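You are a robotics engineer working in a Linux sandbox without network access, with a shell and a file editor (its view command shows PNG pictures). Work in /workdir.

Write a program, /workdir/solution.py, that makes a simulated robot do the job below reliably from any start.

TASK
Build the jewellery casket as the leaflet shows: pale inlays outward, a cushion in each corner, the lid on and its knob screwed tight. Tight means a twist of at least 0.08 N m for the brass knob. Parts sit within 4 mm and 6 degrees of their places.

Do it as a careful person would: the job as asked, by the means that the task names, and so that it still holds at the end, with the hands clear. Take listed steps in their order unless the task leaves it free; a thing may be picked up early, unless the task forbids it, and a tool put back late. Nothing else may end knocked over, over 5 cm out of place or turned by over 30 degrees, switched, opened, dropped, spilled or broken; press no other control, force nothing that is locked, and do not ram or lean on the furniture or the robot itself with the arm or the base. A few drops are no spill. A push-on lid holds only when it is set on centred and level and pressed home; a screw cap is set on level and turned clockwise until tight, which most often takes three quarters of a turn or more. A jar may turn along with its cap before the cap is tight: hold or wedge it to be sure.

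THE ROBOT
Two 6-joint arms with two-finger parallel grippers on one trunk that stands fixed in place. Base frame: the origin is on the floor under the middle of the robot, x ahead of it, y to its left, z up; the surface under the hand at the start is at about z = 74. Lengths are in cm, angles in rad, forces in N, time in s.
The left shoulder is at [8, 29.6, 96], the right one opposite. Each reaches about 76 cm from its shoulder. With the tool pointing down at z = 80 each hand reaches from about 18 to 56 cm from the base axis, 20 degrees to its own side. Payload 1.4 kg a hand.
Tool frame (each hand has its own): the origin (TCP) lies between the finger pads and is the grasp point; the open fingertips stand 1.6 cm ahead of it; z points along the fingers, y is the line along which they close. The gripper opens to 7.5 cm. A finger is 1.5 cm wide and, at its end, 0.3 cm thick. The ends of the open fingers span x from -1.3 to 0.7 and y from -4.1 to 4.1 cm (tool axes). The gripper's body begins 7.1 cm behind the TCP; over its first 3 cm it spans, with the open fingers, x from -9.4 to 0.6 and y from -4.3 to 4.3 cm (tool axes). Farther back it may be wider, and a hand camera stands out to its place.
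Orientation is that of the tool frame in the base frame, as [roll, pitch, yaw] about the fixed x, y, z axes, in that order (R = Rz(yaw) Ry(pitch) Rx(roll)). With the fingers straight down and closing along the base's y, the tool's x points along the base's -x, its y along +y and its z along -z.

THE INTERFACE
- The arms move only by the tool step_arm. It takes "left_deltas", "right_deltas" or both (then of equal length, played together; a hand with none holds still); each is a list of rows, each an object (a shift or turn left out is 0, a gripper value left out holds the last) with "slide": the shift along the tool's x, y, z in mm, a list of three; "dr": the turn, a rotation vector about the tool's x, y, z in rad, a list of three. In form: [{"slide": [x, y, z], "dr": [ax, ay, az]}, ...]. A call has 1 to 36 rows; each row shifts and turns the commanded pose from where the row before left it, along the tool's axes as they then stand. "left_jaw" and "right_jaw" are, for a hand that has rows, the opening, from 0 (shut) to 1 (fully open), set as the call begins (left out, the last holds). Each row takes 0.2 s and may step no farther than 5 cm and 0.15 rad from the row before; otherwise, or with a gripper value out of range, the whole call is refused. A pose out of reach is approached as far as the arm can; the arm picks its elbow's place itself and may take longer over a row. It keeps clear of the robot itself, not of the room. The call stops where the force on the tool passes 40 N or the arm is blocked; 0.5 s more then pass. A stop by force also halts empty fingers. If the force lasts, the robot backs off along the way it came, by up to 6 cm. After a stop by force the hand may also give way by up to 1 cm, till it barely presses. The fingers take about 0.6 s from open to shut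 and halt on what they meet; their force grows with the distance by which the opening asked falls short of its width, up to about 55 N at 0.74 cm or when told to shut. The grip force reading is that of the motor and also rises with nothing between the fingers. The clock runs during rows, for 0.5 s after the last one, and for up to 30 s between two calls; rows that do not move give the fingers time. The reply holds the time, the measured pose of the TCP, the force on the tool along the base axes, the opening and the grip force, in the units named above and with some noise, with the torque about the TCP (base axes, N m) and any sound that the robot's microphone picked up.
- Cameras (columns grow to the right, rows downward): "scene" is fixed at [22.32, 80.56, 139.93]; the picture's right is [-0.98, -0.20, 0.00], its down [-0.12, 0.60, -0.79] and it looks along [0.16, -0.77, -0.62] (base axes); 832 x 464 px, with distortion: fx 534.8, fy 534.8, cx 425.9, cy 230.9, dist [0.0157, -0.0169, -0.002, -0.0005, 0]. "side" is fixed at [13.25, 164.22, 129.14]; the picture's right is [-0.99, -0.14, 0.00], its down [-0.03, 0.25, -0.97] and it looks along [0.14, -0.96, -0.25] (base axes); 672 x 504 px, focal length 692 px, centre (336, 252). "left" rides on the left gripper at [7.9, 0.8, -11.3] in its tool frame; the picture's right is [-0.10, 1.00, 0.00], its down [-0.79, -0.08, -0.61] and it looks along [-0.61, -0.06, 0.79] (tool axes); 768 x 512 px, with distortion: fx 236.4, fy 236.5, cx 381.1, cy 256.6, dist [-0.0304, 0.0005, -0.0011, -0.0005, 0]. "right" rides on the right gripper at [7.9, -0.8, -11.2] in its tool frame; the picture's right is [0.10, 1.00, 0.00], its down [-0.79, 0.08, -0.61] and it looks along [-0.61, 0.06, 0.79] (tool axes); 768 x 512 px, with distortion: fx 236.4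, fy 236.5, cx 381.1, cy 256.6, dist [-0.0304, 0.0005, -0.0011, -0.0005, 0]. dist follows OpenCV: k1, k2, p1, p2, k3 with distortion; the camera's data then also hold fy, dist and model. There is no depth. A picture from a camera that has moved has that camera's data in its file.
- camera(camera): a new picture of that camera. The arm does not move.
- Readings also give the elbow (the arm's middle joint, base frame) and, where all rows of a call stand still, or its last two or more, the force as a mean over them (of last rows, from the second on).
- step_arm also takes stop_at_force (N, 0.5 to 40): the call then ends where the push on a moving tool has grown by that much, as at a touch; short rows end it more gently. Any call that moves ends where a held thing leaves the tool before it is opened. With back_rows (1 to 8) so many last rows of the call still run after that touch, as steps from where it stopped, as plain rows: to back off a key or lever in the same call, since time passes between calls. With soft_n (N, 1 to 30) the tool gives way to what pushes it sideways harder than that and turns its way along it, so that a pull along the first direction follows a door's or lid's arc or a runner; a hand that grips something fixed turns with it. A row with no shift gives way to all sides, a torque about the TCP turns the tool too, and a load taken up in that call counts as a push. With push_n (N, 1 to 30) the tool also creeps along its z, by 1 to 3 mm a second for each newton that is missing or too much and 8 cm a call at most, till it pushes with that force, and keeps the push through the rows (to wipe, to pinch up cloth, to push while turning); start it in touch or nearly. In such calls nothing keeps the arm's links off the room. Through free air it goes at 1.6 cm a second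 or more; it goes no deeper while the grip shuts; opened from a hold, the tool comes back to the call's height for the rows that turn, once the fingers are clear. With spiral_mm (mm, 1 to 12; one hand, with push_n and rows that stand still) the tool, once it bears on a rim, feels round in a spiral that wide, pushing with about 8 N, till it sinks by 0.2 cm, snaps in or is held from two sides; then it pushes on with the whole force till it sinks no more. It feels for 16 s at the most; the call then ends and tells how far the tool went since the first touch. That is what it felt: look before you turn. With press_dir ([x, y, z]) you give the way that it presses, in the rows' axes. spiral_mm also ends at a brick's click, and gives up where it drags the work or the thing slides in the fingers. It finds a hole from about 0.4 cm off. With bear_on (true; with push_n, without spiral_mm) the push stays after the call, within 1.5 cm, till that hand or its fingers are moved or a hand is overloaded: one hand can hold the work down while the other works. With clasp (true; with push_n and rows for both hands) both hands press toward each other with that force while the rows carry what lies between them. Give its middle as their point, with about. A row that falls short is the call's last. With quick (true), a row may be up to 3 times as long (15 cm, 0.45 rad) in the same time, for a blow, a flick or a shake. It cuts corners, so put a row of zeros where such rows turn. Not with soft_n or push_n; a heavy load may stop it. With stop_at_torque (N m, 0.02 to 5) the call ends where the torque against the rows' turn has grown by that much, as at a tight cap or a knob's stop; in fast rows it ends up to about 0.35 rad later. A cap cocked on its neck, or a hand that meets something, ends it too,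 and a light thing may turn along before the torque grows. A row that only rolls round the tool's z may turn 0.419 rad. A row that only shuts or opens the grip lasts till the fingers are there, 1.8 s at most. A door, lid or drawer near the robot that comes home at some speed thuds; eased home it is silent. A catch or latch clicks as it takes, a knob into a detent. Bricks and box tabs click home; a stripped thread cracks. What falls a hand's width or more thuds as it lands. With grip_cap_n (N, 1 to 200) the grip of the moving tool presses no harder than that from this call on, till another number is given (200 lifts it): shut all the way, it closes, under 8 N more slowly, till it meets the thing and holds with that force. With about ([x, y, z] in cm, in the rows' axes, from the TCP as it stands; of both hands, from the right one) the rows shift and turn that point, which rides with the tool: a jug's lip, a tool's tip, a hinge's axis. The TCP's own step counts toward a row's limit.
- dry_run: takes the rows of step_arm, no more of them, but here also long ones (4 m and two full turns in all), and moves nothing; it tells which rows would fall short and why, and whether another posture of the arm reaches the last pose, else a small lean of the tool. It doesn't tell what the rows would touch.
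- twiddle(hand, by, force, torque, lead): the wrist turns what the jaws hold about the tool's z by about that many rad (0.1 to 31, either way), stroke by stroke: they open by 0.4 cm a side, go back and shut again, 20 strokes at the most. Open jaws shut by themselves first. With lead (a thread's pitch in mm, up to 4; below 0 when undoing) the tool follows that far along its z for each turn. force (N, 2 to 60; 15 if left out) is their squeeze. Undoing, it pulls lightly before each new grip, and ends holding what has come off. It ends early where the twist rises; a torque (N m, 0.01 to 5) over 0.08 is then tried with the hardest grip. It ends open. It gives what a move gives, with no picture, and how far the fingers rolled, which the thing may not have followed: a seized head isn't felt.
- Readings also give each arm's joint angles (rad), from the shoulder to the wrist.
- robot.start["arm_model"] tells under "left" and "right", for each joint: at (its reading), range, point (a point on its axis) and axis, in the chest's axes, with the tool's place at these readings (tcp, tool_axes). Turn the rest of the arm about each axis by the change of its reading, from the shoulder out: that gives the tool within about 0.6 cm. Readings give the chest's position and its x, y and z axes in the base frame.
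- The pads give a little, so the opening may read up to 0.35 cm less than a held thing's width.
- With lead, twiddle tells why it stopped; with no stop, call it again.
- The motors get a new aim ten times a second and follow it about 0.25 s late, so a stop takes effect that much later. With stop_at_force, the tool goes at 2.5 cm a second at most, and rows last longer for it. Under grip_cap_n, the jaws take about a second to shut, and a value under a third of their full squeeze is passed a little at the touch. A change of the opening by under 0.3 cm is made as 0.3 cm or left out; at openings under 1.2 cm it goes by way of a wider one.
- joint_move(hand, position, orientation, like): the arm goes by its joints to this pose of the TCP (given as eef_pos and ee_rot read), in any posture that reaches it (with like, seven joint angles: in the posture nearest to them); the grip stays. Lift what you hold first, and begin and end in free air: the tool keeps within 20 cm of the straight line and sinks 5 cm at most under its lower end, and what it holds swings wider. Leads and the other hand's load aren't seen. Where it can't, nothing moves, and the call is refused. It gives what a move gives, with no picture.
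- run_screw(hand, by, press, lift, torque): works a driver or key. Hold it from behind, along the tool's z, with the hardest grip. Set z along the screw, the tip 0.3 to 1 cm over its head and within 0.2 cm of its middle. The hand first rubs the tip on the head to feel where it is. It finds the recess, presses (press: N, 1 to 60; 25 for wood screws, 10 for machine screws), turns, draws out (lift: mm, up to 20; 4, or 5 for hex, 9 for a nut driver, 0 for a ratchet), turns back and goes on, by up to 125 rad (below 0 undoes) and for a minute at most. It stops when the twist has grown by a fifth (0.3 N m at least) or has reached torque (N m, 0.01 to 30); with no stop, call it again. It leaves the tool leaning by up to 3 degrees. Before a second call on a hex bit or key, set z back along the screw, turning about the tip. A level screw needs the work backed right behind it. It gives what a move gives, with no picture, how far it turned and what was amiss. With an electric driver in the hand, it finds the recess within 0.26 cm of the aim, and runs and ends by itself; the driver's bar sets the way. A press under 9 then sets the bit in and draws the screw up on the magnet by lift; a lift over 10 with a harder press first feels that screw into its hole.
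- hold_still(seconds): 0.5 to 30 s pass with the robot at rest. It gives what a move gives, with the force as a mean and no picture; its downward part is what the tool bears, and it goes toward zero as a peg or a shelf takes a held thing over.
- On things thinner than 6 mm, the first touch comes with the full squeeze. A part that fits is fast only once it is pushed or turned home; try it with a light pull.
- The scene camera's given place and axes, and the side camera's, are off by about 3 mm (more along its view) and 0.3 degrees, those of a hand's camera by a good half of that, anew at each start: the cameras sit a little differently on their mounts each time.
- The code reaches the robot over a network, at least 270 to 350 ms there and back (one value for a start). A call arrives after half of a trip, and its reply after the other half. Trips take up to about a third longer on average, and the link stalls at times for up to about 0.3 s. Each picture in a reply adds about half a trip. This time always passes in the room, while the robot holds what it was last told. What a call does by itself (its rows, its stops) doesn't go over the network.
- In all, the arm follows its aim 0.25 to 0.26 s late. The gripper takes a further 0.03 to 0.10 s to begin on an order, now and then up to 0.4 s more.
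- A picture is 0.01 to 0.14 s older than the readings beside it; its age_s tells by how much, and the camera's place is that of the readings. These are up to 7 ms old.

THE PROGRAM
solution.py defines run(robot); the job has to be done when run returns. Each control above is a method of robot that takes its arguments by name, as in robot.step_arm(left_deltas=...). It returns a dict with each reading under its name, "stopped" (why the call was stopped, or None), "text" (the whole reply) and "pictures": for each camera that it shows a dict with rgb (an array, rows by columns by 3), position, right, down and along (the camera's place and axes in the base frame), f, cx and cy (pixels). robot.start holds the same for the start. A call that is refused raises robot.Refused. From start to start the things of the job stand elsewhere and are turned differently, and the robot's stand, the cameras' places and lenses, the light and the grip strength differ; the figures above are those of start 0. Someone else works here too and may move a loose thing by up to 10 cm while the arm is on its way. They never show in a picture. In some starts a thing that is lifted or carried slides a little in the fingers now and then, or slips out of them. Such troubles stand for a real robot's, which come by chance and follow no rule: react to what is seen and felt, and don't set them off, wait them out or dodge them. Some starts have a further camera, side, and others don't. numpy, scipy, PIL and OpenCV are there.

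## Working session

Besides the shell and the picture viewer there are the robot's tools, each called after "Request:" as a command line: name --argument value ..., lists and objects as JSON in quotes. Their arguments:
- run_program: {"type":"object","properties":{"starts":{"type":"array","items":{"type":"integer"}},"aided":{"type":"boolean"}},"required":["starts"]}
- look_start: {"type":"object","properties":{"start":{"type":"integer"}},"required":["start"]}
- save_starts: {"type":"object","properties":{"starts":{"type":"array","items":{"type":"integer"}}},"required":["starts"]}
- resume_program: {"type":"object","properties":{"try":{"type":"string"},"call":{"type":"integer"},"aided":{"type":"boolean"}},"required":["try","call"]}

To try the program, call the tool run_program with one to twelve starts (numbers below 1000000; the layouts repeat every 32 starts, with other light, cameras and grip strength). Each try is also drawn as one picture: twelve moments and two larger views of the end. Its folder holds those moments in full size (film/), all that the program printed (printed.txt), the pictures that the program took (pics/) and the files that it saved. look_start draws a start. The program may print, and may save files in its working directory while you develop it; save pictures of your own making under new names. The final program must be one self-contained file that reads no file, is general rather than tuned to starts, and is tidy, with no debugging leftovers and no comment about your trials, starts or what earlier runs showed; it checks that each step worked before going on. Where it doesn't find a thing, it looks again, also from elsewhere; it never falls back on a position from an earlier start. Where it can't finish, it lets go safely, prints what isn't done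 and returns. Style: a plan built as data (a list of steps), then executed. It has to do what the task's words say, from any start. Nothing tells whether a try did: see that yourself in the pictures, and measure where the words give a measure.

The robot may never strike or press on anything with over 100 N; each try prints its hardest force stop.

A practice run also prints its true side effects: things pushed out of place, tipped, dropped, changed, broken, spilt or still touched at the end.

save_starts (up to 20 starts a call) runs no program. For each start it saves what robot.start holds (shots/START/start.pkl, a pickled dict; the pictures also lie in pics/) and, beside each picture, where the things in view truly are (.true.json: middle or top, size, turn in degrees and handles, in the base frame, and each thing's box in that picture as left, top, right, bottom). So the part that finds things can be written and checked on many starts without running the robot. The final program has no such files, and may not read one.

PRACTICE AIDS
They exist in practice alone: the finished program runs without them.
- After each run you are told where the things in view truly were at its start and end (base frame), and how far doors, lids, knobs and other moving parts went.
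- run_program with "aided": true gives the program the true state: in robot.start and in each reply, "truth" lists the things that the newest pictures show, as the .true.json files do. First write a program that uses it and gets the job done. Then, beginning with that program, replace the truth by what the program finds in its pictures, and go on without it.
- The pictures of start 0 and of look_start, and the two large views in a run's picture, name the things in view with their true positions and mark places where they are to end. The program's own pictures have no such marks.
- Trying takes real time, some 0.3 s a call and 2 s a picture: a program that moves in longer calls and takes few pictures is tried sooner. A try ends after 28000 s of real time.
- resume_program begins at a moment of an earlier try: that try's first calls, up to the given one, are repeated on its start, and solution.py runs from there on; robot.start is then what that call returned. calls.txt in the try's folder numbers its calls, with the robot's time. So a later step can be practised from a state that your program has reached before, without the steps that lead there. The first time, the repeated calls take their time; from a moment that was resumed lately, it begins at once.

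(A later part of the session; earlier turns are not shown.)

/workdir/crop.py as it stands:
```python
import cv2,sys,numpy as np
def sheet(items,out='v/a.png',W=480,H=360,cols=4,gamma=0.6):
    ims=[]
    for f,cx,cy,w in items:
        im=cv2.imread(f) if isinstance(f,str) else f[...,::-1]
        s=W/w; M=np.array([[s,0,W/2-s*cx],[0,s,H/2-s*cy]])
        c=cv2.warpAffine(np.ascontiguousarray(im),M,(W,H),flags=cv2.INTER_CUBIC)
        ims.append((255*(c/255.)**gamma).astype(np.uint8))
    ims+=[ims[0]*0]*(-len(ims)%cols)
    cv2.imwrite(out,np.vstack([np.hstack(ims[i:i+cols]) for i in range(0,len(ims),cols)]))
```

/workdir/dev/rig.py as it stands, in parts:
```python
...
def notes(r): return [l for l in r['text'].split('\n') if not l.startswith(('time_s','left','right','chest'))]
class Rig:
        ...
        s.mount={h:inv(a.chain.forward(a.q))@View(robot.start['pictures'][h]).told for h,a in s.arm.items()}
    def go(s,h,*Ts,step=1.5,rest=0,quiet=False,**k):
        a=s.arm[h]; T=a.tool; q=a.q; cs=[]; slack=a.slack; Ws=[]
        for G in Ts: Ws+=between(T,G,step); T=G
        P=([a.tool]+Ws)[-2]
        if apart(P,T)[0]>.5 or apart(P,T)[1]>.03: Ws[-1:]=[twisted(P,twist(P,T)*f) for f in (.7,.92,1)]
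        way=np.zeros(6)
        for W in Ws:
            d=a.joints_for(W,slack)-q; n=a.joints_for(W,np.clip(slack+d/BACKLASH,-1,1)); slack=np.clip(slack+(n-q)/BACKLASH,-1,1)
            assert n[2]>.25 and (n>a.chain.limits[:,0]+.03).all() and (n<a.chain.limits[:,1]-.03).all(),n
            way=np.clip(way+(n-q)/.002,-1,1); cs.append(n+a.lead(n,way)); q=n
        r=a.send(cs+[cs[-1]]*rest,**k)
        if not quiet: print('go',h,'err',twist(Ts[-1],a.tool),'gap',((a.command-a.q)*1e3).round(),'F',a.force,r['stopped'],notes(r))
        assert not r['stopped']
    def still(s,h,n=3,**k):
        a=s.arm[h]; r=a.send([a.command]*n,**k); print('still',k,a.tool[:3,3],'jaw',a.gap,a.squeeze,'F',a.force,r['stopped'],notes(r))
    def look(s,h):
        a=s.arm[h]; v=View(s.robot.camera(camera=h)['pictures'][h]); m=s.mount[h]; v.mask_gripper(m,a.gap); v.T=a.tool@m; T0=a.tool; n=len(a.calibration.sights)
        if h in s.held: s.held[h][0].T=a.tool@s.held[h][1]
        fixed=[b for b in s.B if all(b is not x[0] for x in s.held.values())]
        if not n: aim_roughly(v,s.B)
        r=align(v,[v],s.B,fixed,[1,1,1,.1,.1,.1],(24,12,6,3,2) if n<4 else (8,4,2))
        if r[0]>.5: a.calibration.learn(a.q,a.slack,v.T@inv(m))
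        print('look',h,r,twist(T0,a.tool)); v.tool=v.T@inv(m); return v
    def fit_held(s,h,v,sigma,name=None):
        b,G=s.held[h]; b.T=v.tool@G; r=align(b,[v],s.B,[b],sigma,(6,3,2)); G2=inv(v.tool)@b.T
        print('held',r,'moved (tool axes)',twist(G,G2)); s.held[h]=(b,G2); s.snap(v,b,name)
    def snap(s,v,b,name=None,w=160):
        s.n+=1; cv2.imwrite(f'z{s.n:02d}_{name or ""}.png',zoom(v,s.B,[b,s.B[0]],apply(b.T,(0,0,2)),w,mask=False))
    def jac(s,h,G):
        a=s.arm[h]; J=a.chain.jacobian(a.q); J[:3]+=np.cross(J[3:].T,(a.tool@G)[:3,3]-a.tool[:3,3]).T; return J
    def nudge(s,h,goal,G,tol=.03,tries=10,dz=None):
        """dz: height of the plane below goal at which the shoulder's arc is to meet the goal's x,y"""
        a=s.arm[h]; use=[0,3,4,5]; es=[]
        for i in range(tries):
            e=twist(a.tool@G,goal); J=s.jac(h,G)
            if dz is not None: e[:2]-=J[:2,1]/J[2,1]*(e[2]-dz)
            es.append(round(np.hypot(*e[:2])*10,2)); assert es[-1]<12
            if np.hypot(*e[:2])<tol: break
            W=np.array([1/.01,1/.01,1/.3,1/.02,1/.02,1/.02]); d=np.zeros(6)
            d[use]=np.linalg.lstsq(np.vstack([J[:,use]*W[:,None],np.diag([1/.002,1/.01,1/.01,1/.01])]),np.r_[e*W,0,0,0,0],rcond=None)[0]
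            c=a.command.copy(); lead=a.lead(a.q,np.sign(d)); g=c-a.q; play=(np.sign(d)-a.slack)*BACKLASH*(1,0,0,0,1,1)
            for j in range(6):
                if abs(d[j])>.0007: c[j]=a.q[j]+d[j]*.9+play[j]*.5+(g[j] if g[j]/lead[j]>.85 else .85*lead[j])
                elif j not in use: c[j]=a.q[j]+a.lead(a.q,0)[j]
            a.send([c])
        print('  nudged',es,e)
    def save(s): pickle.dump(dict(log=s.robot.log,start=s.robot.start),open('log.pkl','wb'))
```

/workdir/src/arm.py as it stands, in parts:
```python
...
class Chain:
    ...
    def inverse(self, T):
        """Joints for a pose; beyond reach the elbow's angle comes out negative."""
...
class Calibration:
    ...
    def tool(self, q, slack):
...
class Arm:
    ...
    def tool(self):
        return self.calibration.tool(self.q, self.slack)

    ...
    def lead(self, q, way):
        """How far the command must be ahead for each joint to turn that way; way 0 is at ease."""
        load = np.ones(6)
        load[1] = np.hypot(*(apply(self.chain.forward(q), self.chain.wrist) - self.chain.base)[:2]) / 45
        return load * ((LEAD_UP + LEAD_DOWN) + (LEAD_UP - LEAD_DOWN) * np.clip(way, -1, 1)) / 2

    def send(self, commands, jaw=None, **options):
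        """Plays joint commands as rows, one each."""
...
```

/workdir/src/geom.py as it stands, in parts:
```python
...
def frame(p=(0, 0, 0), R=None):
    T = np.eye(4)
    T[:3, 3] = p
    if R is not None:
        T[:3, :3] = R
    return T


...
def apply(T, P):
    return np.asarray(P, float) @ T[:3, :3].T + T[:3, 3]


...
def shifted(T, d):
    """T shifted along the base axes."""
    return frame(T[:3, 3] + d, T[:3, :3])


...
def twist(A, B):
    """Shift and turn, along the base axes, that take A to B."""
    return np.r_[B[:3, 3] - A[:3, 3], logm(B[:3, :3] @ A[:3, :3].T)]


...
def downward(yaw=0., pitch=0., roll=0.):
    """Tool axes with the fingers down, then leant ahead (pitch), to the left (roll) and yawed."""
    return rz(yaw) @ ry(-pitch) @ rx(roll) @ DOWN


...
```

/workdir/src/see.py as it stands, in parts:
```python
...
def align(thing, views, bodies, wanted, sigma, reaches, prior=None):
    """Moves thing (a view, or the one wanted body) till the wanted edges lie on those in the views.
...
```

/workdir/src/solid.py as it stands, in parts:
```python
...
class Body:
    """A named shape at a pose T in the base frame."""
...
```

```bash
cd /workdir/runs/007_start0; grep -v '^look' printed.txt | sed 's/np.float64//g' | cut -c1-190
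```

```text
go right err [-0.042  0.118  0.014  0.002  0.001  0.001] gap [-10.  14. -22.  12.  14. -16.] F [-5.   3.5 -3.2] None []
go left err [ 0.041  0.015  0.053 -0.001  0.001 -0.004] gap [ -8.  18. -17. -19.  18. -19.] F [-8.3  3.8 -1.1] None []
go left err [ 0.109 -0.098  0.076 -0.003 -0.005 -0.008] gap [  7.  20.  15. -13. -14. -20.] F [ 1.  -0.8  3.1] None []
go left err [ 0.045 -0.137  0.003 -0.003  0.003  0.   ] gap [  8. -27.  18. -18. -12.  17.] F [ 6.  -2.9  0.4] None []
go left err [-0.011  0.024  0.052  0.002  0.002 -0.005] gap [  7. -20.  15.  10.  14. -18.] F [ 6.2 -0.9  0.1] None []
go left err [ 0.055  0.01   0.055  0.002 -0.002  0.005] gap [  6. -16.  14. -16.  14.  19.] F [ 5.7 -2.1  0.4] None []
go left err [ 0.03  -0.004  0.055 -0.    -0.003 -0.   ] gap [ -0.  16.  12. -15. -15.  14.] F [ 0.9 -0.3  2.1] None []
post ((0.8507462686567164), np.int64(57)) [-0.01  -0.005  0.     0.    -0.    -0.006]
go left err [ 0.088  0.044  0.061  0.001 -0.006 -0.002] gap [ -9.  18.  10. -12.  14.  11.] F [0.1 0.8 3.1] None []
  nudged [(0.98), (0.86), (0.02)] [-0.001  0.001 -0.045  0.002  0.005  0.001]
still {'jaw': 0} [26.583 26.634 79.864] jaw 1.72 55.1 F [ 1.7  0.6 -0.1] None []
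held ((0.7666666666666667), np.int64(23)) moved (tool axes) [-0.027 -0.088  0.    -0.009 -0.004 -0.004]
go left err [ 0.015 -0.008 -0.018  0.001  0.    -0.002] gap [  7. -18. -21.  14.  15. -15.] F [-1.6 -2.1 -5.4] None []
held ((0.7586206896551724), np.int64(22)) moved (tool axes) [-0.043 -0.002  0.    -0.001 -0.006  0.006]
go left err [ 0.011  0.007 -0.004 -0.004  0.     0.006] gap [ -9.  26. -25.  17.  -4.  18.] F [-7.9  9.7 -1.3] None []
===== plain (0, 0) 0
  nudged [(0.59), (0.6), (0.35), (0.4), (0.6), (1.02), (0.3), (0.28)] [ 0.021  0.018  0.574 -0.004 -0.005 -0.001]
    hover [-0.638  0.216 -1.236  0.221  0.311  0.046] gap [ -3.  -4.  -5. -12.  18. -15.] F [-1.1  1.5 -0.2] []
    landed [-0.907  0.478 -4.746  0.367  0.468  0.047] gap [-3. 28. -5. -3. 11. -9.] F [-3.2  2.8  1.9] []
    seen [ 0.182 -0.86  -0.866 -0.002  0.102  0.038] gap [-3. 28. -5. -3. 11. -9.] F [-3.2  2.8  1.9] []
===== plain (0, 0) 0
  nudged [(0.63), (0.6), (0.36), (0.28)] [ 0.009  0.026 -0.058  0.007  0.007  0.003]
    hover [ 1.642 -1.851  5.081 -0.387 -0.371 -0.183] gap [  4.  -4.  -4. -15.  20. -17.] F [-1.2  1.6  0.1] []
    landed [-0.091 -0.12  -1.53   0.171  0.19  -0.185] gap [  3.  35.  -4.  -7.  11. -10.] F [-7.3  6.2  2.9] []
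    seen [ 0.396 -0.155 -1.186  0.106  0.068 -0.14 ] gap [  3.  35.  -4.  -7.  11. -10.] F [-7.3  6.2  2.9] []
===== plain (0, 0) 0
  nudged [(3.25), (0.25)] [-0.008  0.024  0.242  0.006  0.006 -0.002]
    hover [ 0.802 -0.903  2.077 -0.32  -0.324  0.135] gap [  0.  -3.  -4. -12. -10.  13.] F [ 1.5 -1.3  0.2] []
    landed [ 0.33  -0.456 -1.248 -0.136 -0.131  0.136] gap [ 0. 36. -6. -4. -8.  8.] F [-4.8  5.   3.3] []
    seen [ 0.415 -0.448 -0.872 -0.125 -0.168  0.149] gap [ 0. 36. -6. -4. -8.  8.] F [-4.8  5.   3.3] []
===== plain (0, 0) 0
  nudged [(2.23), (1.09), (0.9), (0.37), (2.62), (2.28), (0.9), (0.5), (0.44), (0.4)] [ 0.04  -0.001 -0.04   0.006  0.005 -0.002]
    hover [ 1.369 -1.6    4.942 -0.367 -0.312  0.091] gap [  1.  -4.  -4. -17.  16.  13.] F [-2.8  3.3 -1.4] []
    landed [-0.344 -0.015 -3.2    0.187  0.282  0.089] gap [ 1. 32. -5. -5.  9.  7.] F [-1.8  2.9  1.6] []
    seen [-0.078  0.203 -3.237  0.214  0.208  0.145] gap [ 1. 32. -5. -5.  9.  7.] F [-1.8  2.9  1.6] []
===== drag (0.15, 0.15) 4
  nudged [(1.69), (0.82), (0.61), (0.59)] [-0.058  0.01  -0.096  0.007  0.014  0.001]
    hover [ 3.885 -0.399  5.463  3.569 -4.76  -0.028] gap [  4.  -3.  -5. -11. -15.  14.] F [ 0.  -1.1 -0.2] []
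    landed [ 2.756  0.758 -0.264  4.003 -4.347 -0.061] gap [  3.  38.  -5.  -3. -11.   8.] F [-3.2  4.9  3.9] []
    seen [ 3.01   1.16   0.168  4.043 -4.423 -0.046] gap [  3.  38.  -5.  -3. -11.   8.] F [-3.2  4.9  3.9] []
    dragged [ 2.2    1.911  0.347  4.178 -4.261 -0.057] gap [  3.  38.  -4.   9. -54.   8.] F [-5.6  5.3  3.9] []
    seen [ 2.966  1.128  0.154  4.032 -4.384 -0.044] gap [  3.  38.  -4.   9. -54.   8.] F [-5.6  5.3  3.9] []
===== drag (0.25, 0.08) 4
  nudged [(2.69), (1.54), (2.0), (1.31), (0.97), (0.08)] [-0.005  0.006  0.544 -0.003 -0.002  0.003]
    hover [ 2.232  1.057 -0.941  4.144 -3.871 -0.171] gap [  2.  -4.  -4.  14. -12. -14.] F [ 0.1  0.6 -1. ] []
    landed [ 1.355  1.636 -3.01   4.302 -3.634 -0.183] gap [ 2. 32. -5.  8. -6. -8.] F [-1.5  2.6  3.3] []
    seen [ 3.137  0.427  0.191  3.934 -4.064 -0.207] gap [ 2. 32. -5.  8. -6. -8.] F [-1.5  2.6  3.3] []
    dragged [ 1.62  -0.056 -0.086  3.802 -3.642 -0.193] gap [  1.  30.  -3.  10. -53.  -7.] F [-5.   5.6  3. ] []
    seen [ 3.071  0.409  0.196  3.903 -4.006 -0.183] gap [  1.  30.  -3.  10. -53.  -7.] F [-5.   5.6  3. ] []
===== drag (0.08, 0.25) 4
  nudged [(1.9), (0.6), (0.49)] [-0.028  0.04  -0.074  0.007  0.005 -0.   ]
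    hover [ 2.818  0.37   5.243  3.579 -4.236  0.027] gap [-2. -3. -5. 13. 15. 11.] F [ 0.2 -0.2  0. ] []
    landed [ 0.956  2.395 -0.074  4.168 -3.674 -0.021] gap [-2. 38. -5.  6.  8.  6.] F [-7.8  7.4  3.9] []
    seen [ 1.329  1.924 -0.015  4.054 -3.803 -0.055] gap [-2. 38. -5.  6.  8.  6.] F [-7.8  7.4  3.9] []
    dragged [ 0.347  2.134 -0.287  4.126 -3.525 -0.066] gap [ -2.  35.  -0.   8. -52.   7.] F [-5.6  6.5  3.6] []
    seen [ 1.253  1.922 -0.034  4.12  -3.702 -0.09 ] gap [ -2.  35.  -0.   8. -52.   7.] F [-5.6  6.5  3.6] []
===== drag (0.15, 0.15) 2
  nudged [(2.55), (1.98), (1.55), (0.36)] [-0.015 -0.033 -0.041  0.001  0.009  0.003]
    hover [ 3.307  0.252  4.91   1.91  -2.482 -0.14 ] gap [ 5. -2. -7. 12. 21. 11.] F [ 0.5 -0.6 -1.1] []
    landed [ 2.031  1.875 -0.181  2.419 -2.066 -0.157] gap [ 3. 38. -6.  8. 11.  7.] F [-4.5  2.4  3.8] []
    seen [ 2.506  2.096  0.111  2.459 -2.227 -0.165] gap [ 3. 38. -6.  8. 11.  7.] F [-4.5  2.4  3.8] []
    dragged [ 1.306  2.656 -0.002  2.549 -1.941 -0.164] gap [  3.  36.  -4.  10. -52.   7.] F [-8.   7.6  3.3] []
    seen [ 2.459  2.079  0.12   2.436 -2.155 -0.158] gap [  3.  36.  -4.  10. -52.   7.] F [-8.   7.6  3.3] []
===== drag (0.12, 0.12) 0
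  nudged [(3.36), (2.06), (1.61), (0.41)] [-0.033  0.025 -0.055  0.005  0.007  0.005]
    hover [ 3.26  -0.621  5.047 -0.286 -0.419 -0.301] gap [ 7. -3. -5. 13. 19. 10.] F [-0.5 -1.1 -1.7] []
    landed [ 1.653  1.033 -0.151  0.19   0.1   -0.29 ] gap [ 4. 38. -5.  7. 12.  6.] F [-5.3  3.3  3.8] []
    seen [ 2.36   0.912  0.113  0.126 -0.067 -0.277] gap [ 4. 38. -5.  7. 12.  6.] F [-5.3  3.3  3.8] []
    dragged [ 1.244  1.474  0.116  0.218  0.165 -0.275] gap [  4.  37.  -4.  12. -53.   6.] F [-7.3  6.7  2.9] []
    seen [ 2.297  0.934  0.111  0.103 -0.014 -0.263] gap [  4.  37.  -4.  12. -53.   6.] F [-7.3  6.7  2.9] []
===== wiggle (0.12, 0) 0
  nudged [(2.78), (0.71), (0.48)] [-0.043  0.021 -0.181  0.012  0.007 -0.   ]
    hover [ 3.763 -2.175  6.313 -0.656 -0.424  0.014] gap [ -7.  -3.  -4. -13.  19.  14.] F [-0.6  2.6 -1.2] []
    landed [ 2.358 -0.867 -0.04  -0.213  0.053  0.016] gap [-4. 39. -6. -4. 11.  8.] F [0.1 0.4 4.4] []
    seen [ 2.217 -1.115  0.114 -0.238  0.026  0.068] gap [-4. 39. -6. -4. 11.  8.] F [0.1 0.4 4.4] []
    wiggled [ 1.635 -0.835 -0.142 -0.117  0.154  0.048] gap [-4. 37. -4. -4. -0.  1.] F [-5.8  6.4  3.9] []
    seen [ 2.281 -1.07   0.101 -0.154 -0.015  0.022] gap [-4. 37. -4. -4. -0.  1.] F [-5.8  6.4  3.9] []
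===== wiggle (-0.1, 0.1) 0
  nudged [(2.45), (1.23), (2.19), (1.97), (1.01), (0.83), (0.78), (0.74), (1.86), (1.14)] [-0.093  0.065 -0.139  0.011  0.013  0.001]
    hover [-0.122  0.418  6.076 -0.22  -0.304 -0.076] gap [ -7.  -4.  -4.   8. -11.  12.] F [-1.   1.4 -0.6] []
    landed [-2.112  2.175 -0.151  0.355  0.303 -0.082] gap [-4. 38. -4.  5. -9.  8.] F [-5.3  6.2  3.2] []
    seen [-1.515  1.502  0.025  0.244  0.16  -0.146] gap [-4. 38. -4.  5. -9.  8.] F [-5.3  6.2  3.2] []
    wiggled [-1.55   1.336  0.067  0.271  0.183 -0.163] gap [-3. 37. -3. -2. -1.  1.] F [-5.4  5.2  4.1] []
    seen [-1.563  1.516  0.024  0.337  0.165 -0.169] gap [-3. 37. -3. -2. -1.  1.] F [-5.4  5.2  4.1] []
===== wiggle (0, -0.15) 0
  nudged [(1.9), (1.38), (0.59)] [ 0.027  0.052 -0.115  0.01   0.005 -0.001]
    hover [ 1.643 -3.798  5.654 -0.589 -0.277  0.046] gap [ -3.  -3.  -5. -16.  19.  13.] F [-0.6 -0.4 -0.4] []
    landed [ 0.58  -2.762 -0.31  -0.186  0.149  0.032] gap [-2. 38. -4. -6. 10.  7.] F [-3.   2.4  3.1] []
    seen [ 0.444 -2.842  0.09  -0.221  0.102 -0.047] gap [-2. 38. -4. -6. 10.  7.] F [-3.   2.4  3.1] []
    wiggled [ 0.063 -2.501  0.192 -0.14   0.191 -0.043] gap [-2. 37. -3. -4.  1.  1.] F [-5.8  5.5  3.1] []
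    seen [ 0.491 -2.796  0.092 -0.164  0.085 -0.076] gap [-2. 37. -3. -4.  1.  1.] F [-5.8  5.5  3.1] []
===== drag (0.15, 0.15) 4
  nudged [(2.03), (1.94), (1.23), (0.45)] [-0.011  0.044 -0.032  0.01   0.003  0.001]
    hover [ 3.196 -0.528  4.822  3.43  -4.165 -0.045] gap [ -3.  -3.  -6.  13. -10.   9.] F [-0.2  1.7 -1.1] []
    landed [ 0.868  1.83  -0.905  4.101 -3.5   -0.081] gap [-2. 36. -5.  5. -7.  6.] F [-5.8  6.6  2. ] []
    seen [ 1.539  0.233  0.047  3.738 -3.694 -0.142] gap [-2. 36. -5.  5. -7.  6.] F [-5.8  6.6  2. ] []
    dragged [ 1.588 -1.178 -0.297  3.414 -3.642 -0.139] gap [ -3.  36.  -4. -11. -55.   5.] F [-1.8  2.2  4.9] []
    seen [ 1.477  0.184  0.035  3.719 -3.672 -0.152] gap [ -3.  36.  -4. -11. -55.   5.] F [-1.8  2.2  4.9] []
go left err [ 0.14  -0.005  0.401  0.001 -0.012 -0.001] gap [  7. -22.  12. -14. -23.  14.] F [ 6.4 -6.2  0.2] None []
    straight [ 1.953 -0.011  1.     0.047 -0.659 -0.068] gap [  7. -22.  12. -14. -23.  14.] F [ 6.4 -6.2  0.2] []
go left err [ 0.096  0.014  1.59   0.001 -0.009 -0.001] gap [  4.  50.  30. -53. -22.  -1.] F [ 1.2 -2.5  9.6] None []
    down [ 1.407  0.209 -0.608  0.083 -0.534 -0.083] gap [  4.  50.  30. -53. -22.  -1.] F [ 1.2 -2.5  9.6] []
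    seen [ 1.543  0.083 -0.009 -0.041 -0.47  -0.16 ] gap [  4.  50.  30. -53. -22.  -1.] F [ 1.2 -2.5  9.6] []
```

```bash
cd /workdir/runs/007_start0; grep -E '^look|=====' printed.txt | sed 's/np.float64//g;s/np.int64//' | cut -c1-190 | head -40; cd /workdir; python -c "
from crop import *
import glob
f=sorted(glob.glob('runs/007_start0/pics/*left.png')); print(len(f))
sheet([(f[9],384,200,760),(f[11],384,200,760)],W=760,H=400,cols=2)"
```

```text
look left ((0.889937106918239), (1132)) [ 0.139 -0.042  0.205  0.024 -0.035 -0.095]
look left ((0.908256880733945), (693)) [ 0.141  0.237 -0.013 -0.003 -0.003  0.005]
look left ((0.8926108374384236), (906)) [-0.159 -0.063  0.026 -0.    -0.    -0.002]
look left ((0.8682092555331992), (863)) [ 0.019 -0.142  0.084 -0.005 -0.005  0.005]
look left ((0.8306878306878307), (785)) [ 0.003 -0.049  0.042 -0.002  0.    -0.002]
look left ((0.8277841561423651), (721)) [-0.048 -0.028 -0.03   0.001  0.002 -0.001]
look left ((0.8315665488810365), (706)) [-0.012  0.016  0.     0.001  0.     0.   ]
look left ((0.8479166666666667), (814)) [-0.023  0.018  0.051 -0.     0.002 -0.001]
===== plain (0, 0) 0
look left ((0.8297872340425532), (273)) [ 0.02  -0.013 -0.392  0.005  0.004  0.001]
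look left ((0.8409785932721713), (275)) [ 0.078 -0.103  0.389 -0.006 -0.006 -0.   ]
===== plain (0, 0) 0
look left ((0.8372781065088757), (283)) [-0.01   0.007 -0.02   0.    -0.    -0.001]
look left ((0.8328267477203647), (274)) [ 0.039  0.002  0.035 -0.001 -0.002  0.001]
===== plain (0, 0) 0
look left ((0.8233532934131736), (275)) [-0.013  0.002 -0.032  0.     0.001  0.001]
look left ((0.8276923076923077), (269)) [ 0.005 -0.     0.038  0.    -0.001  0.   ]
===== plain (0, 0) 0
look left ((0.8245614035087719), (282)) [-0.027 -0.004 -0.025 -0.     0.003 -0.001]
look left ((0.8134556574923547), (266)) [ 0.02   0.02  -0.004  0.    -0.001  0.001]
===== drag (0.15, 0.15) 4
look left ((0.8155619596541787), (283)) [ 0.001 -0.054  0.003  0.    -0.001  0.   ]
look left ((0.817910447761194), (274)) [ 0.019  0.037  0.043  0.001 -0.001  0.   ]
look left ((0.8149253731343283), (273)) [ 0.066 -0.066 -0.019 -0.003 -0.002  0.   ]
===== drag (0.25, 0.08) 4
look left ((0.8187134502923976), (280)) [-0.2    0.065 -0.346  0.004  0.012  0.   ]
look left ((0.843558282208589), (275)) [ 0.142 -0.09   0.32  -0.006 -0.008 -0.001]
look left ((0.8425925925925926), (273)) [ 0.115  0.038  0.026  0.002 -0.006  0.   ]
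===== drag (0.08, 0.25) 4
look left ((0.8144927536231884), (281)) [-0.059  0.05  -0.013  0.002  0.005  0.001]
look left ((0.8082595870206489), (274)) [ 0.026 -0.038  0.006 -0.002 -0.002 -0.001]
look left ((0.8088235294117647), (275)) [ 0.076 -0.021  0.025 -0.    -0.003 -0.001]
===== drag (0.15, 0.15) 2
look left ((0.8495575221238938), (288)) [-0.133 -0.03  -0.037 -0.     0.006  0.   ]
look left ((0.8475609756097561), (278)) [ 0.034  0.019  0.029  0.001 -0.003 -0.   ]
look left ((0.8445121951219512), (277)) [ 0.097 -0.048  0.012 -0.002 -0.004 -0.   ]
===== drag (0.12, 0.12) 0
look left ((0.8352941176470589), (284)) [-0.117  0.019 -0.028  0.002  0.005 -0.001]
look left ((0.8430769230769231), (274)) [ 0.057 -0.007  0.027 -0.001 -0.003  0.   ]
look left ((0.8338461538461538), (271)) [ 0.09  -0.044 -0.    -0.002 -0.003  0.   ]
45
```

View /workdir/v/a.png

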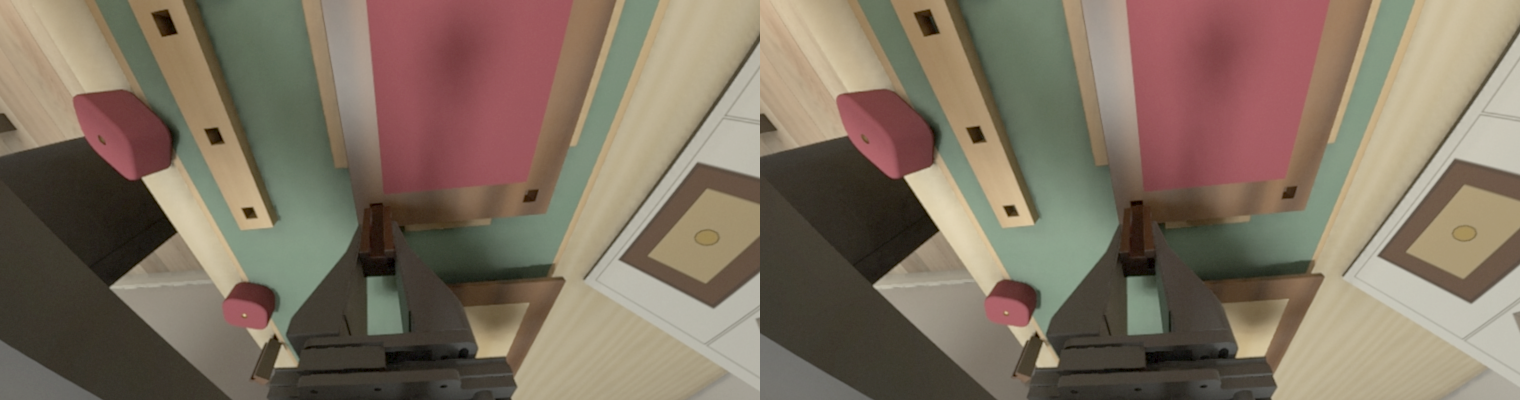

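```bash
cd /workdir; python - <<'EOF'
s=open('dev/rig.py').read()
s=s.replace("        r=a.send(cs+[cs[-1]]*rest,**k)\n","        r=a.send(cs+([cs[-1],q+a.lead(q,.5*way)] if ease else []),**k)\n").replace("rest=0,quiet","ease=True,quiet")
s=s.replace("m=s.mount[h]; v.mask_gripper","m=s.mount[h]; q=a.chain.inverse(v.told@inv(m)); late=(q-a.q)*1e3; a.slack=np.clip(a.slack+(q-a.q)/BACKLASH,-1,1); a.q=q; v.mask_gripper")
s=s.replace("print('look',h,r,twist(T0,a.tool))","print('look',h,round(float(r[0]),2),int(r[1]),twist(T0,a.tool)*[10,10,10,57,57,57],'late',late.round(1))")
s=s.replace("es.append(round(np.hypot(*e[:2])*10,2))","es.append(round(float(np.hypot(*e[:2]))*10,2))")
s=s.replace("print('held',r,","print('held',round(float(r[0]),2),int(r[1]),")
s=s.replace("W=np.array([1/.01,1/.01,1/.3,1/.02,1/.02,1/.02])","W=np.array([1/.01,1/.01,1/.3,1/.02,1/.02,max(50,arm*100)])").replace("tries=10,dz=None","tries=14,dz=None,arm=0").replace("if np.hypot(*e[:2])<tol: break","if np.hypot(*e[:2])<tol and abs(e[5])*arm<tol*.7: break")
open('dev/rig.py','w').write(s)
EOF
cat > solution.py <<'EOF'
import sys; sys.path.insert(0,'/workdir/dev')
from rig import *
KP=np.array([80,80,80,10,10,10.])
def run(robot):
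    g=Rig(robot,(45,10))
    try: job(g)
    finally: g.save()
def job(g):
    h='left'; a=g.arm[h]
    posts=[Body('post',POST,frame((x,y,z),rz(w*DEG))) for x,y,z,w in [(26.6,26.7,75.1,-94),(22.3,26.8,74,-10),(40.5,25.8,75.1,7)]]; g.B+=posts
    g.go('right',frame((28,-35,98),downward()),step=3)
    for p,yaw,pitch in (((40,15,90),0,5),((40,12,86),.9,0),((38,22,88),-.6,10),((30,25,90),0,0)):
        g.go(h,frame(p,downward(yaw,pitch*DEG)),step=3); g.look(h)
    def pick(b,T,jaw,sigma):
        g.go(h,shifted(T,8*Z),step=3,jaw=jaw); g.go(h,shifted(T,3*Z)); v=g.look(h); T0=b.T
        print('thing',align(b,[v],g.B,[b],sigma,(6,3,2)),twist(T0,b.T)); g.snap(v,b,'before',240)
        T=frame(apply(b.T@inv(T0),T[:3,3]),T[:3,:3])
        g.go(h,T,step=1); g.nudge(h,T,np.eye(4),.08); v=g.look(h)
        g.still(h,4,jaw=0); v=g.look(h); g.held[h]=(b,inv(a.tool)@b.T); g.fit_held(h,v,[.1,.1,.02,.02,.02,.05],'gripped')
        g.go(h,shifted(a.tool,1.5*Z),shifted(T,7*Z)); v=g.look(h); g.fit_held(h,v,[.1,.1,.02,.02,.02,.05],'lifted'); print('grip',g.held[h][1])
    def put(b,seat,depth,jaw,arm=0):
        rim=shifted(seat,depth*Z); G=g.held[h][1]
        show=lambda t: print('   ',t,twist(rim,a.tool@G)*[10,10,10,57,57,57],'gap',((a.command-a.q)*1e3).round(),'F',a.force,notes(a.reply))
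        def land(extra):
            J=g.jac(h,G); dz=-twist(a.tool@G,rim)[2]; c=a.command.copy(); c0=a.q[1]+a.lead(a.q,1)[1]; c1=c0+(dz+extra)/-J[2,1]
            keep=a.lead(a.q,0); c=np.where(np.arange(6)==1,c,a.q+keep+.6*(c-a.q-keep)); cs=[]
            for x in np.linspace(c0,c1,5): c=c.copy(); c[1]=x; cs.append(c)
            a.send(cs)
        g.go(h,shifted(rim,(6 if depth<2 else 1.5)*Z)@inv(G),step=3)
        for k in range(6):
            hover=shifted(rim,.4*Z); J=g.jac(h,G)
            g.go(h,shifted(hover,np.r_[J[:2,1]/J[2,1]*.4,0])@inv(G),step=.5); v=g.look(h)
            g.nudge(h,hover,G,.03,dz=.4,arm=arm); v=g.look(h); g.nudge(h,hover,G,.035,dz=.4,arm=arm); show('hover')
            land(.6); show('landed'); v=g.look(h); show('seen'); g.snap(v,b,'landed',240)
            if twist(rim,a.tool@G)[2]<-.05: break
            g.go(h,shifted(a.tool,.8*Z),step=.3)
        else: assert 0
        g.go(h,seat@frame((0,0,-.3))@inv(G),step=.3,ease=False); show('down'); v=g.look(h); show('seen')
        assert twist(rim,a.tool@G)[2]<-.5
        c0=a.command
        for F in (5,10,15,22):
            J=g.jac(h,G); c=c0+(-F*J[2]/100)/KP*(1,1,1,.3,0,0); c1=a.command; a.send([c1+(c-c1)*x for x in (.3,.6,1)]); show(f'press {F}')
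        v=g.look(h); show('seen'); c1=a.command; a.send([c1+(c0-c1)*x for x in (.3,.6,1)]); show('eased'); v=g.look(h); show('seen')
        g.go(h,shifted(a.tool,.5*Z),step=.1,ease=False); show('pulled'); v=g.look(h); show('seen')
        g.go(h,seat@frame((0,0,-.3))@inv(G),step=.2,ease=False); show('down')
        a.send([a.q+a.lead(a.q,0)]); g.still(h,4,jaw=jaw); g.held.pop(h); b.T=seat
        g.go(h,shifted(a.tool,5*Z)); v=g.look(h); print('thing',align(b,[v],g.B,[b],[.05,.05,.2,.05,.05,.1],(6,3,2)),twist(seat,b.T)*[10,10,10,57,57,57]); g.snap(v,b,'left',240); b.T=seat
    for b,gy,corner in [(posts[0],-4,2),(posts[1],-10,1)]:
        print('======== post')
        pick(b,frame(apply(b.T,(0,0,POST_TALL-1.5)),downward(gy*DEG))if corner==2 else frame(apply(b.T,(0,0,POST_TALL-1.5)),downward(-100*DEG)),3.2,[.3,.3,.01,.002,.002,.1])
        sx,sy=CORNERS[corner]; put(b,g.S@frame((sx*HOLE_X,sy*HOLE_Y,FLOOR_Z-TENON_TALL),rz(corner*np.pi/2)),TENON_TALL,3.2)
    print('======== panel')
    b=g.B[2]; g.go(h,frame((42,28,90),downward(-90*DEG)),step=3)
    pick(b,frame(apply(b.T,(0,0,PANEL_TALL-.5)),downward(-90*DEG)),2.4,[.05,.05,.01,.002,.05,.005])
    put(b,g.S@frame((-HOLE_X,0,FLOOR_Z)),5,2.4,7.4)
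EOF
```

```text
(no output)
```

Request:
run_program --starts '[0]'

```text
start 0: the program ran to its end; ended at 356 s after 269 calls; force stops 0; side effects: none; picture: runs/008_start0/film.png
truly, at the start (base frame, cm): corner post middle [40.5, 25.8, 78.2], turned 7.0 degrees; corner post middle [26.6, 26.7, 78.2], turned -94.0 degrees; corner post middle [22.3, 26.8, 77.1], turned -10.0 degrees; corner post middle [23.7, -16.6, 77.1], turned -48.0 degrees; long side panel middle [53.4, 34.5, 77.6], turned -90.0 degrees; long side panel middle [49.1, 34.5, 77.6], turned -90.0 degrees; short end panel middle [44.8, 34.5, 77.6], turned -90.0 degrees; short end panel middle [40.5, 34.5, 77.6], turned -90.0 degrees; long divider middle [36.2, 34.5, 76.8], turned -90.0 degrees; cross divider middle [31.9, 34.5, 76.8], turned -90.0 degrees; cross divider middle [27.6, 34.5, 76.8], turned -90.0 degrees; red velvet cushion middle [37.4, -18.9, 76.5], turned 177.0 degrees; red velvet cushion middle [28.7, -28.7, 76.0], turned 53.0 degrees; red velvet cushion middle [25.0, -7.8, 76.5], turned 69.0 degrees; red velvet cushion middle [23.4, 8.8, 76.2], turned 131.0 degrees; casket lid middle [48.7, -15.0, 77.5], turned -90.0 degrees
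truly, at the end (base frame, cm): corner post middle [40.5, 25.8, 78.2], turned 7.0 degrees; corner post middle [39.5, 2.0, 78.6], turned -180.0 degrees; corner post middle [39.5, 18.1, 78.6], turned 91.0 degrees; corner post middle [23.7, -16.6, 77.1], turned -48.0 degrees; long side panel middle [53.4, 34.5, 77.6], turned -90.0 degrees; long side panel middle [39.5, 10.0, 79.2], turned -90.0 degrees; short end panel middle [44.8, 34.5, 77.6], turned -90.0 degrees; short end panel middle [40.5, 34.5, 77.6], turned -90.0 degrees; long divider middle [36.2, 34.5, 76.8], turned -90.0 degrees; cross divider middle [31.9, 34.5, 76.8], turned -90.0 degrees; cross divider middle [27.6, 34.5, 76.8], turned -90.0 degrees; red velvet cushion middle [37.4, -18.9, 76.5], turned 177.0 degrees; red velvet cushion middle [28.7, -28.7, 76.0], turned 53.0 degrees; red velvet cushion middle [25.0, -7.8, 76.5], turned 69.0 degrees; red velvet cushion middle [23.4, 8.8, 76.1], turned 132.0 degrees; casket lid middle [48.7, -15.0, 77.5], turned -90.0 degrees
-30.  -1.  11.] F [ 0.4 -0.9  3.9] None []
    down [ -0.789   0.453 -49.594   0.113   0.2    -0.164] gap [ -4.  26.  18. -30.  -1.  11.] F [ 0.4 -0.9  3.9] []
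look left 0.8 312 [-0.139  0.84   0.256  0.058  0.062 -0.122] late [-0.7  5.9 -8.3  2.9  0.4 -0. ]
    seen [  0.042   0.321 -50.024   0.171   0.257  -0.326] gap [ -4.  20.  26. -33.  -1.  11.] F [ 0.4 -0.9  3.9] []
    press 5 [ -1.249   1.331 -49.842   0.205   0.287  -0.434] gap [ -4.  48.  28. -35.  -2.   9.] F [ 4.2 -3.4 10.3] []
    press 10 [ -1.576   1.618 -50.28    0.244   0.337  -0.432] gap [ -6.  70.  39. -40.  -2.   9.] F [ 0.7 -1.6 14. ] []
    press 15 [ -1.705   2.075 -50.956   0.377   0.374  -0.438] gap [ -4.  91.  50. -45.  -5.   9.] F [-1.1  0.  18.9] []
    press 22 [ -3.995   3.708 -52.856   0.612   0.716  -0.473] gap [ -5. 121.  59. -52.  -5.   8.] F [ 0.6 -1.5 24.2] []
look left 0.77 317 [ 1.42  -2.066  3.154 -0.291 -0.742  0.181] late [ -1.5   7.5 -11.4   4.    0.7  -1.9]
    seen [ -0.223   0.302 -50.321   0.325  -0.072  -0.297] gap [ -4. 114.  70. -56.  -5.  10.] F [ 0.6 -1.5 24.2] []
    eased [  1.057  -0.635 -46.543   0.007  -0.519  -0.295] gap [ -4.  26.  17. -29.  -4.  10.] F [0.6 0.8 7. ] []
look left 0.79 308 [-1.527  1.885 -3.056  0.349  0.65  -0.057] late [-1.   4.7 -7.   2.1  0.3 -1. ]
    seen [  0.067   0.476 -50.183   0.318   0.078  -0.399] gap [ -3.  21.  24. -31.  -5.  11.] F [0.6 0.8 7. ] []
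go left err [-0.062  0.043  0.157  0.003  0.005  0.   ] gap [ -1. -27. -16.   2.   3.  -2.] F [-1.   0.9 -4. ] None []
    pulled [ -0.767   1.047 -43.605   0.487   0.337  -0.399] gap [ -1. -27. -16.   2.   3.  -2.] F [-1.   0.9 -4. ] []
look left 0.81 314 [ 0.388  0.042 -1.487  0.061  0.105 -0.064] late [-1.2  5.  -8.3  3.4  1.1 -1. ]
    seen [  0.402   0.342 -45.425   0.586   0.478  -0.435] gap [ -0. -33.  -8.  -1.   1.  -1.] F [-1.   0.9 -4. ] []
go left err [-0.024  0.008  0.315  0.002  0.001 -0.004] gap [  5.  -4.  17. -27. -16. -18.] F [ 5.8 -3.9  1.4] None []
    down [ -0.299   0.196 -49.848   0.127   0.067  -0.255] gap [  5.  -4.  17. -27. -16. -18.] F [ 5.8 -3.9  1.4] []
still {'jaw': 2.4} [39.5   10.056 81.532] jaw 2.42 0.1 F [ 3.  -2.8 -0.6] None []
go left err [-0.08   0.051  0.033 -0.     0.    -0.   ] gap [  0. -12. -18.   7.   7.  -3.] F [ 0.7  0.2 -3.1] None []
look left 0.73 419 [-0.254 -0.043  0.149 -0.057  0.124  0.157] late [-0.8  7.4 -9.7  2.7  1.5 -0.9]
thing (np.float64(0.9230769230769231), np.int64(12)) [ 0.029  0.01  -0.214  0.078  0.821 -0.284]
```

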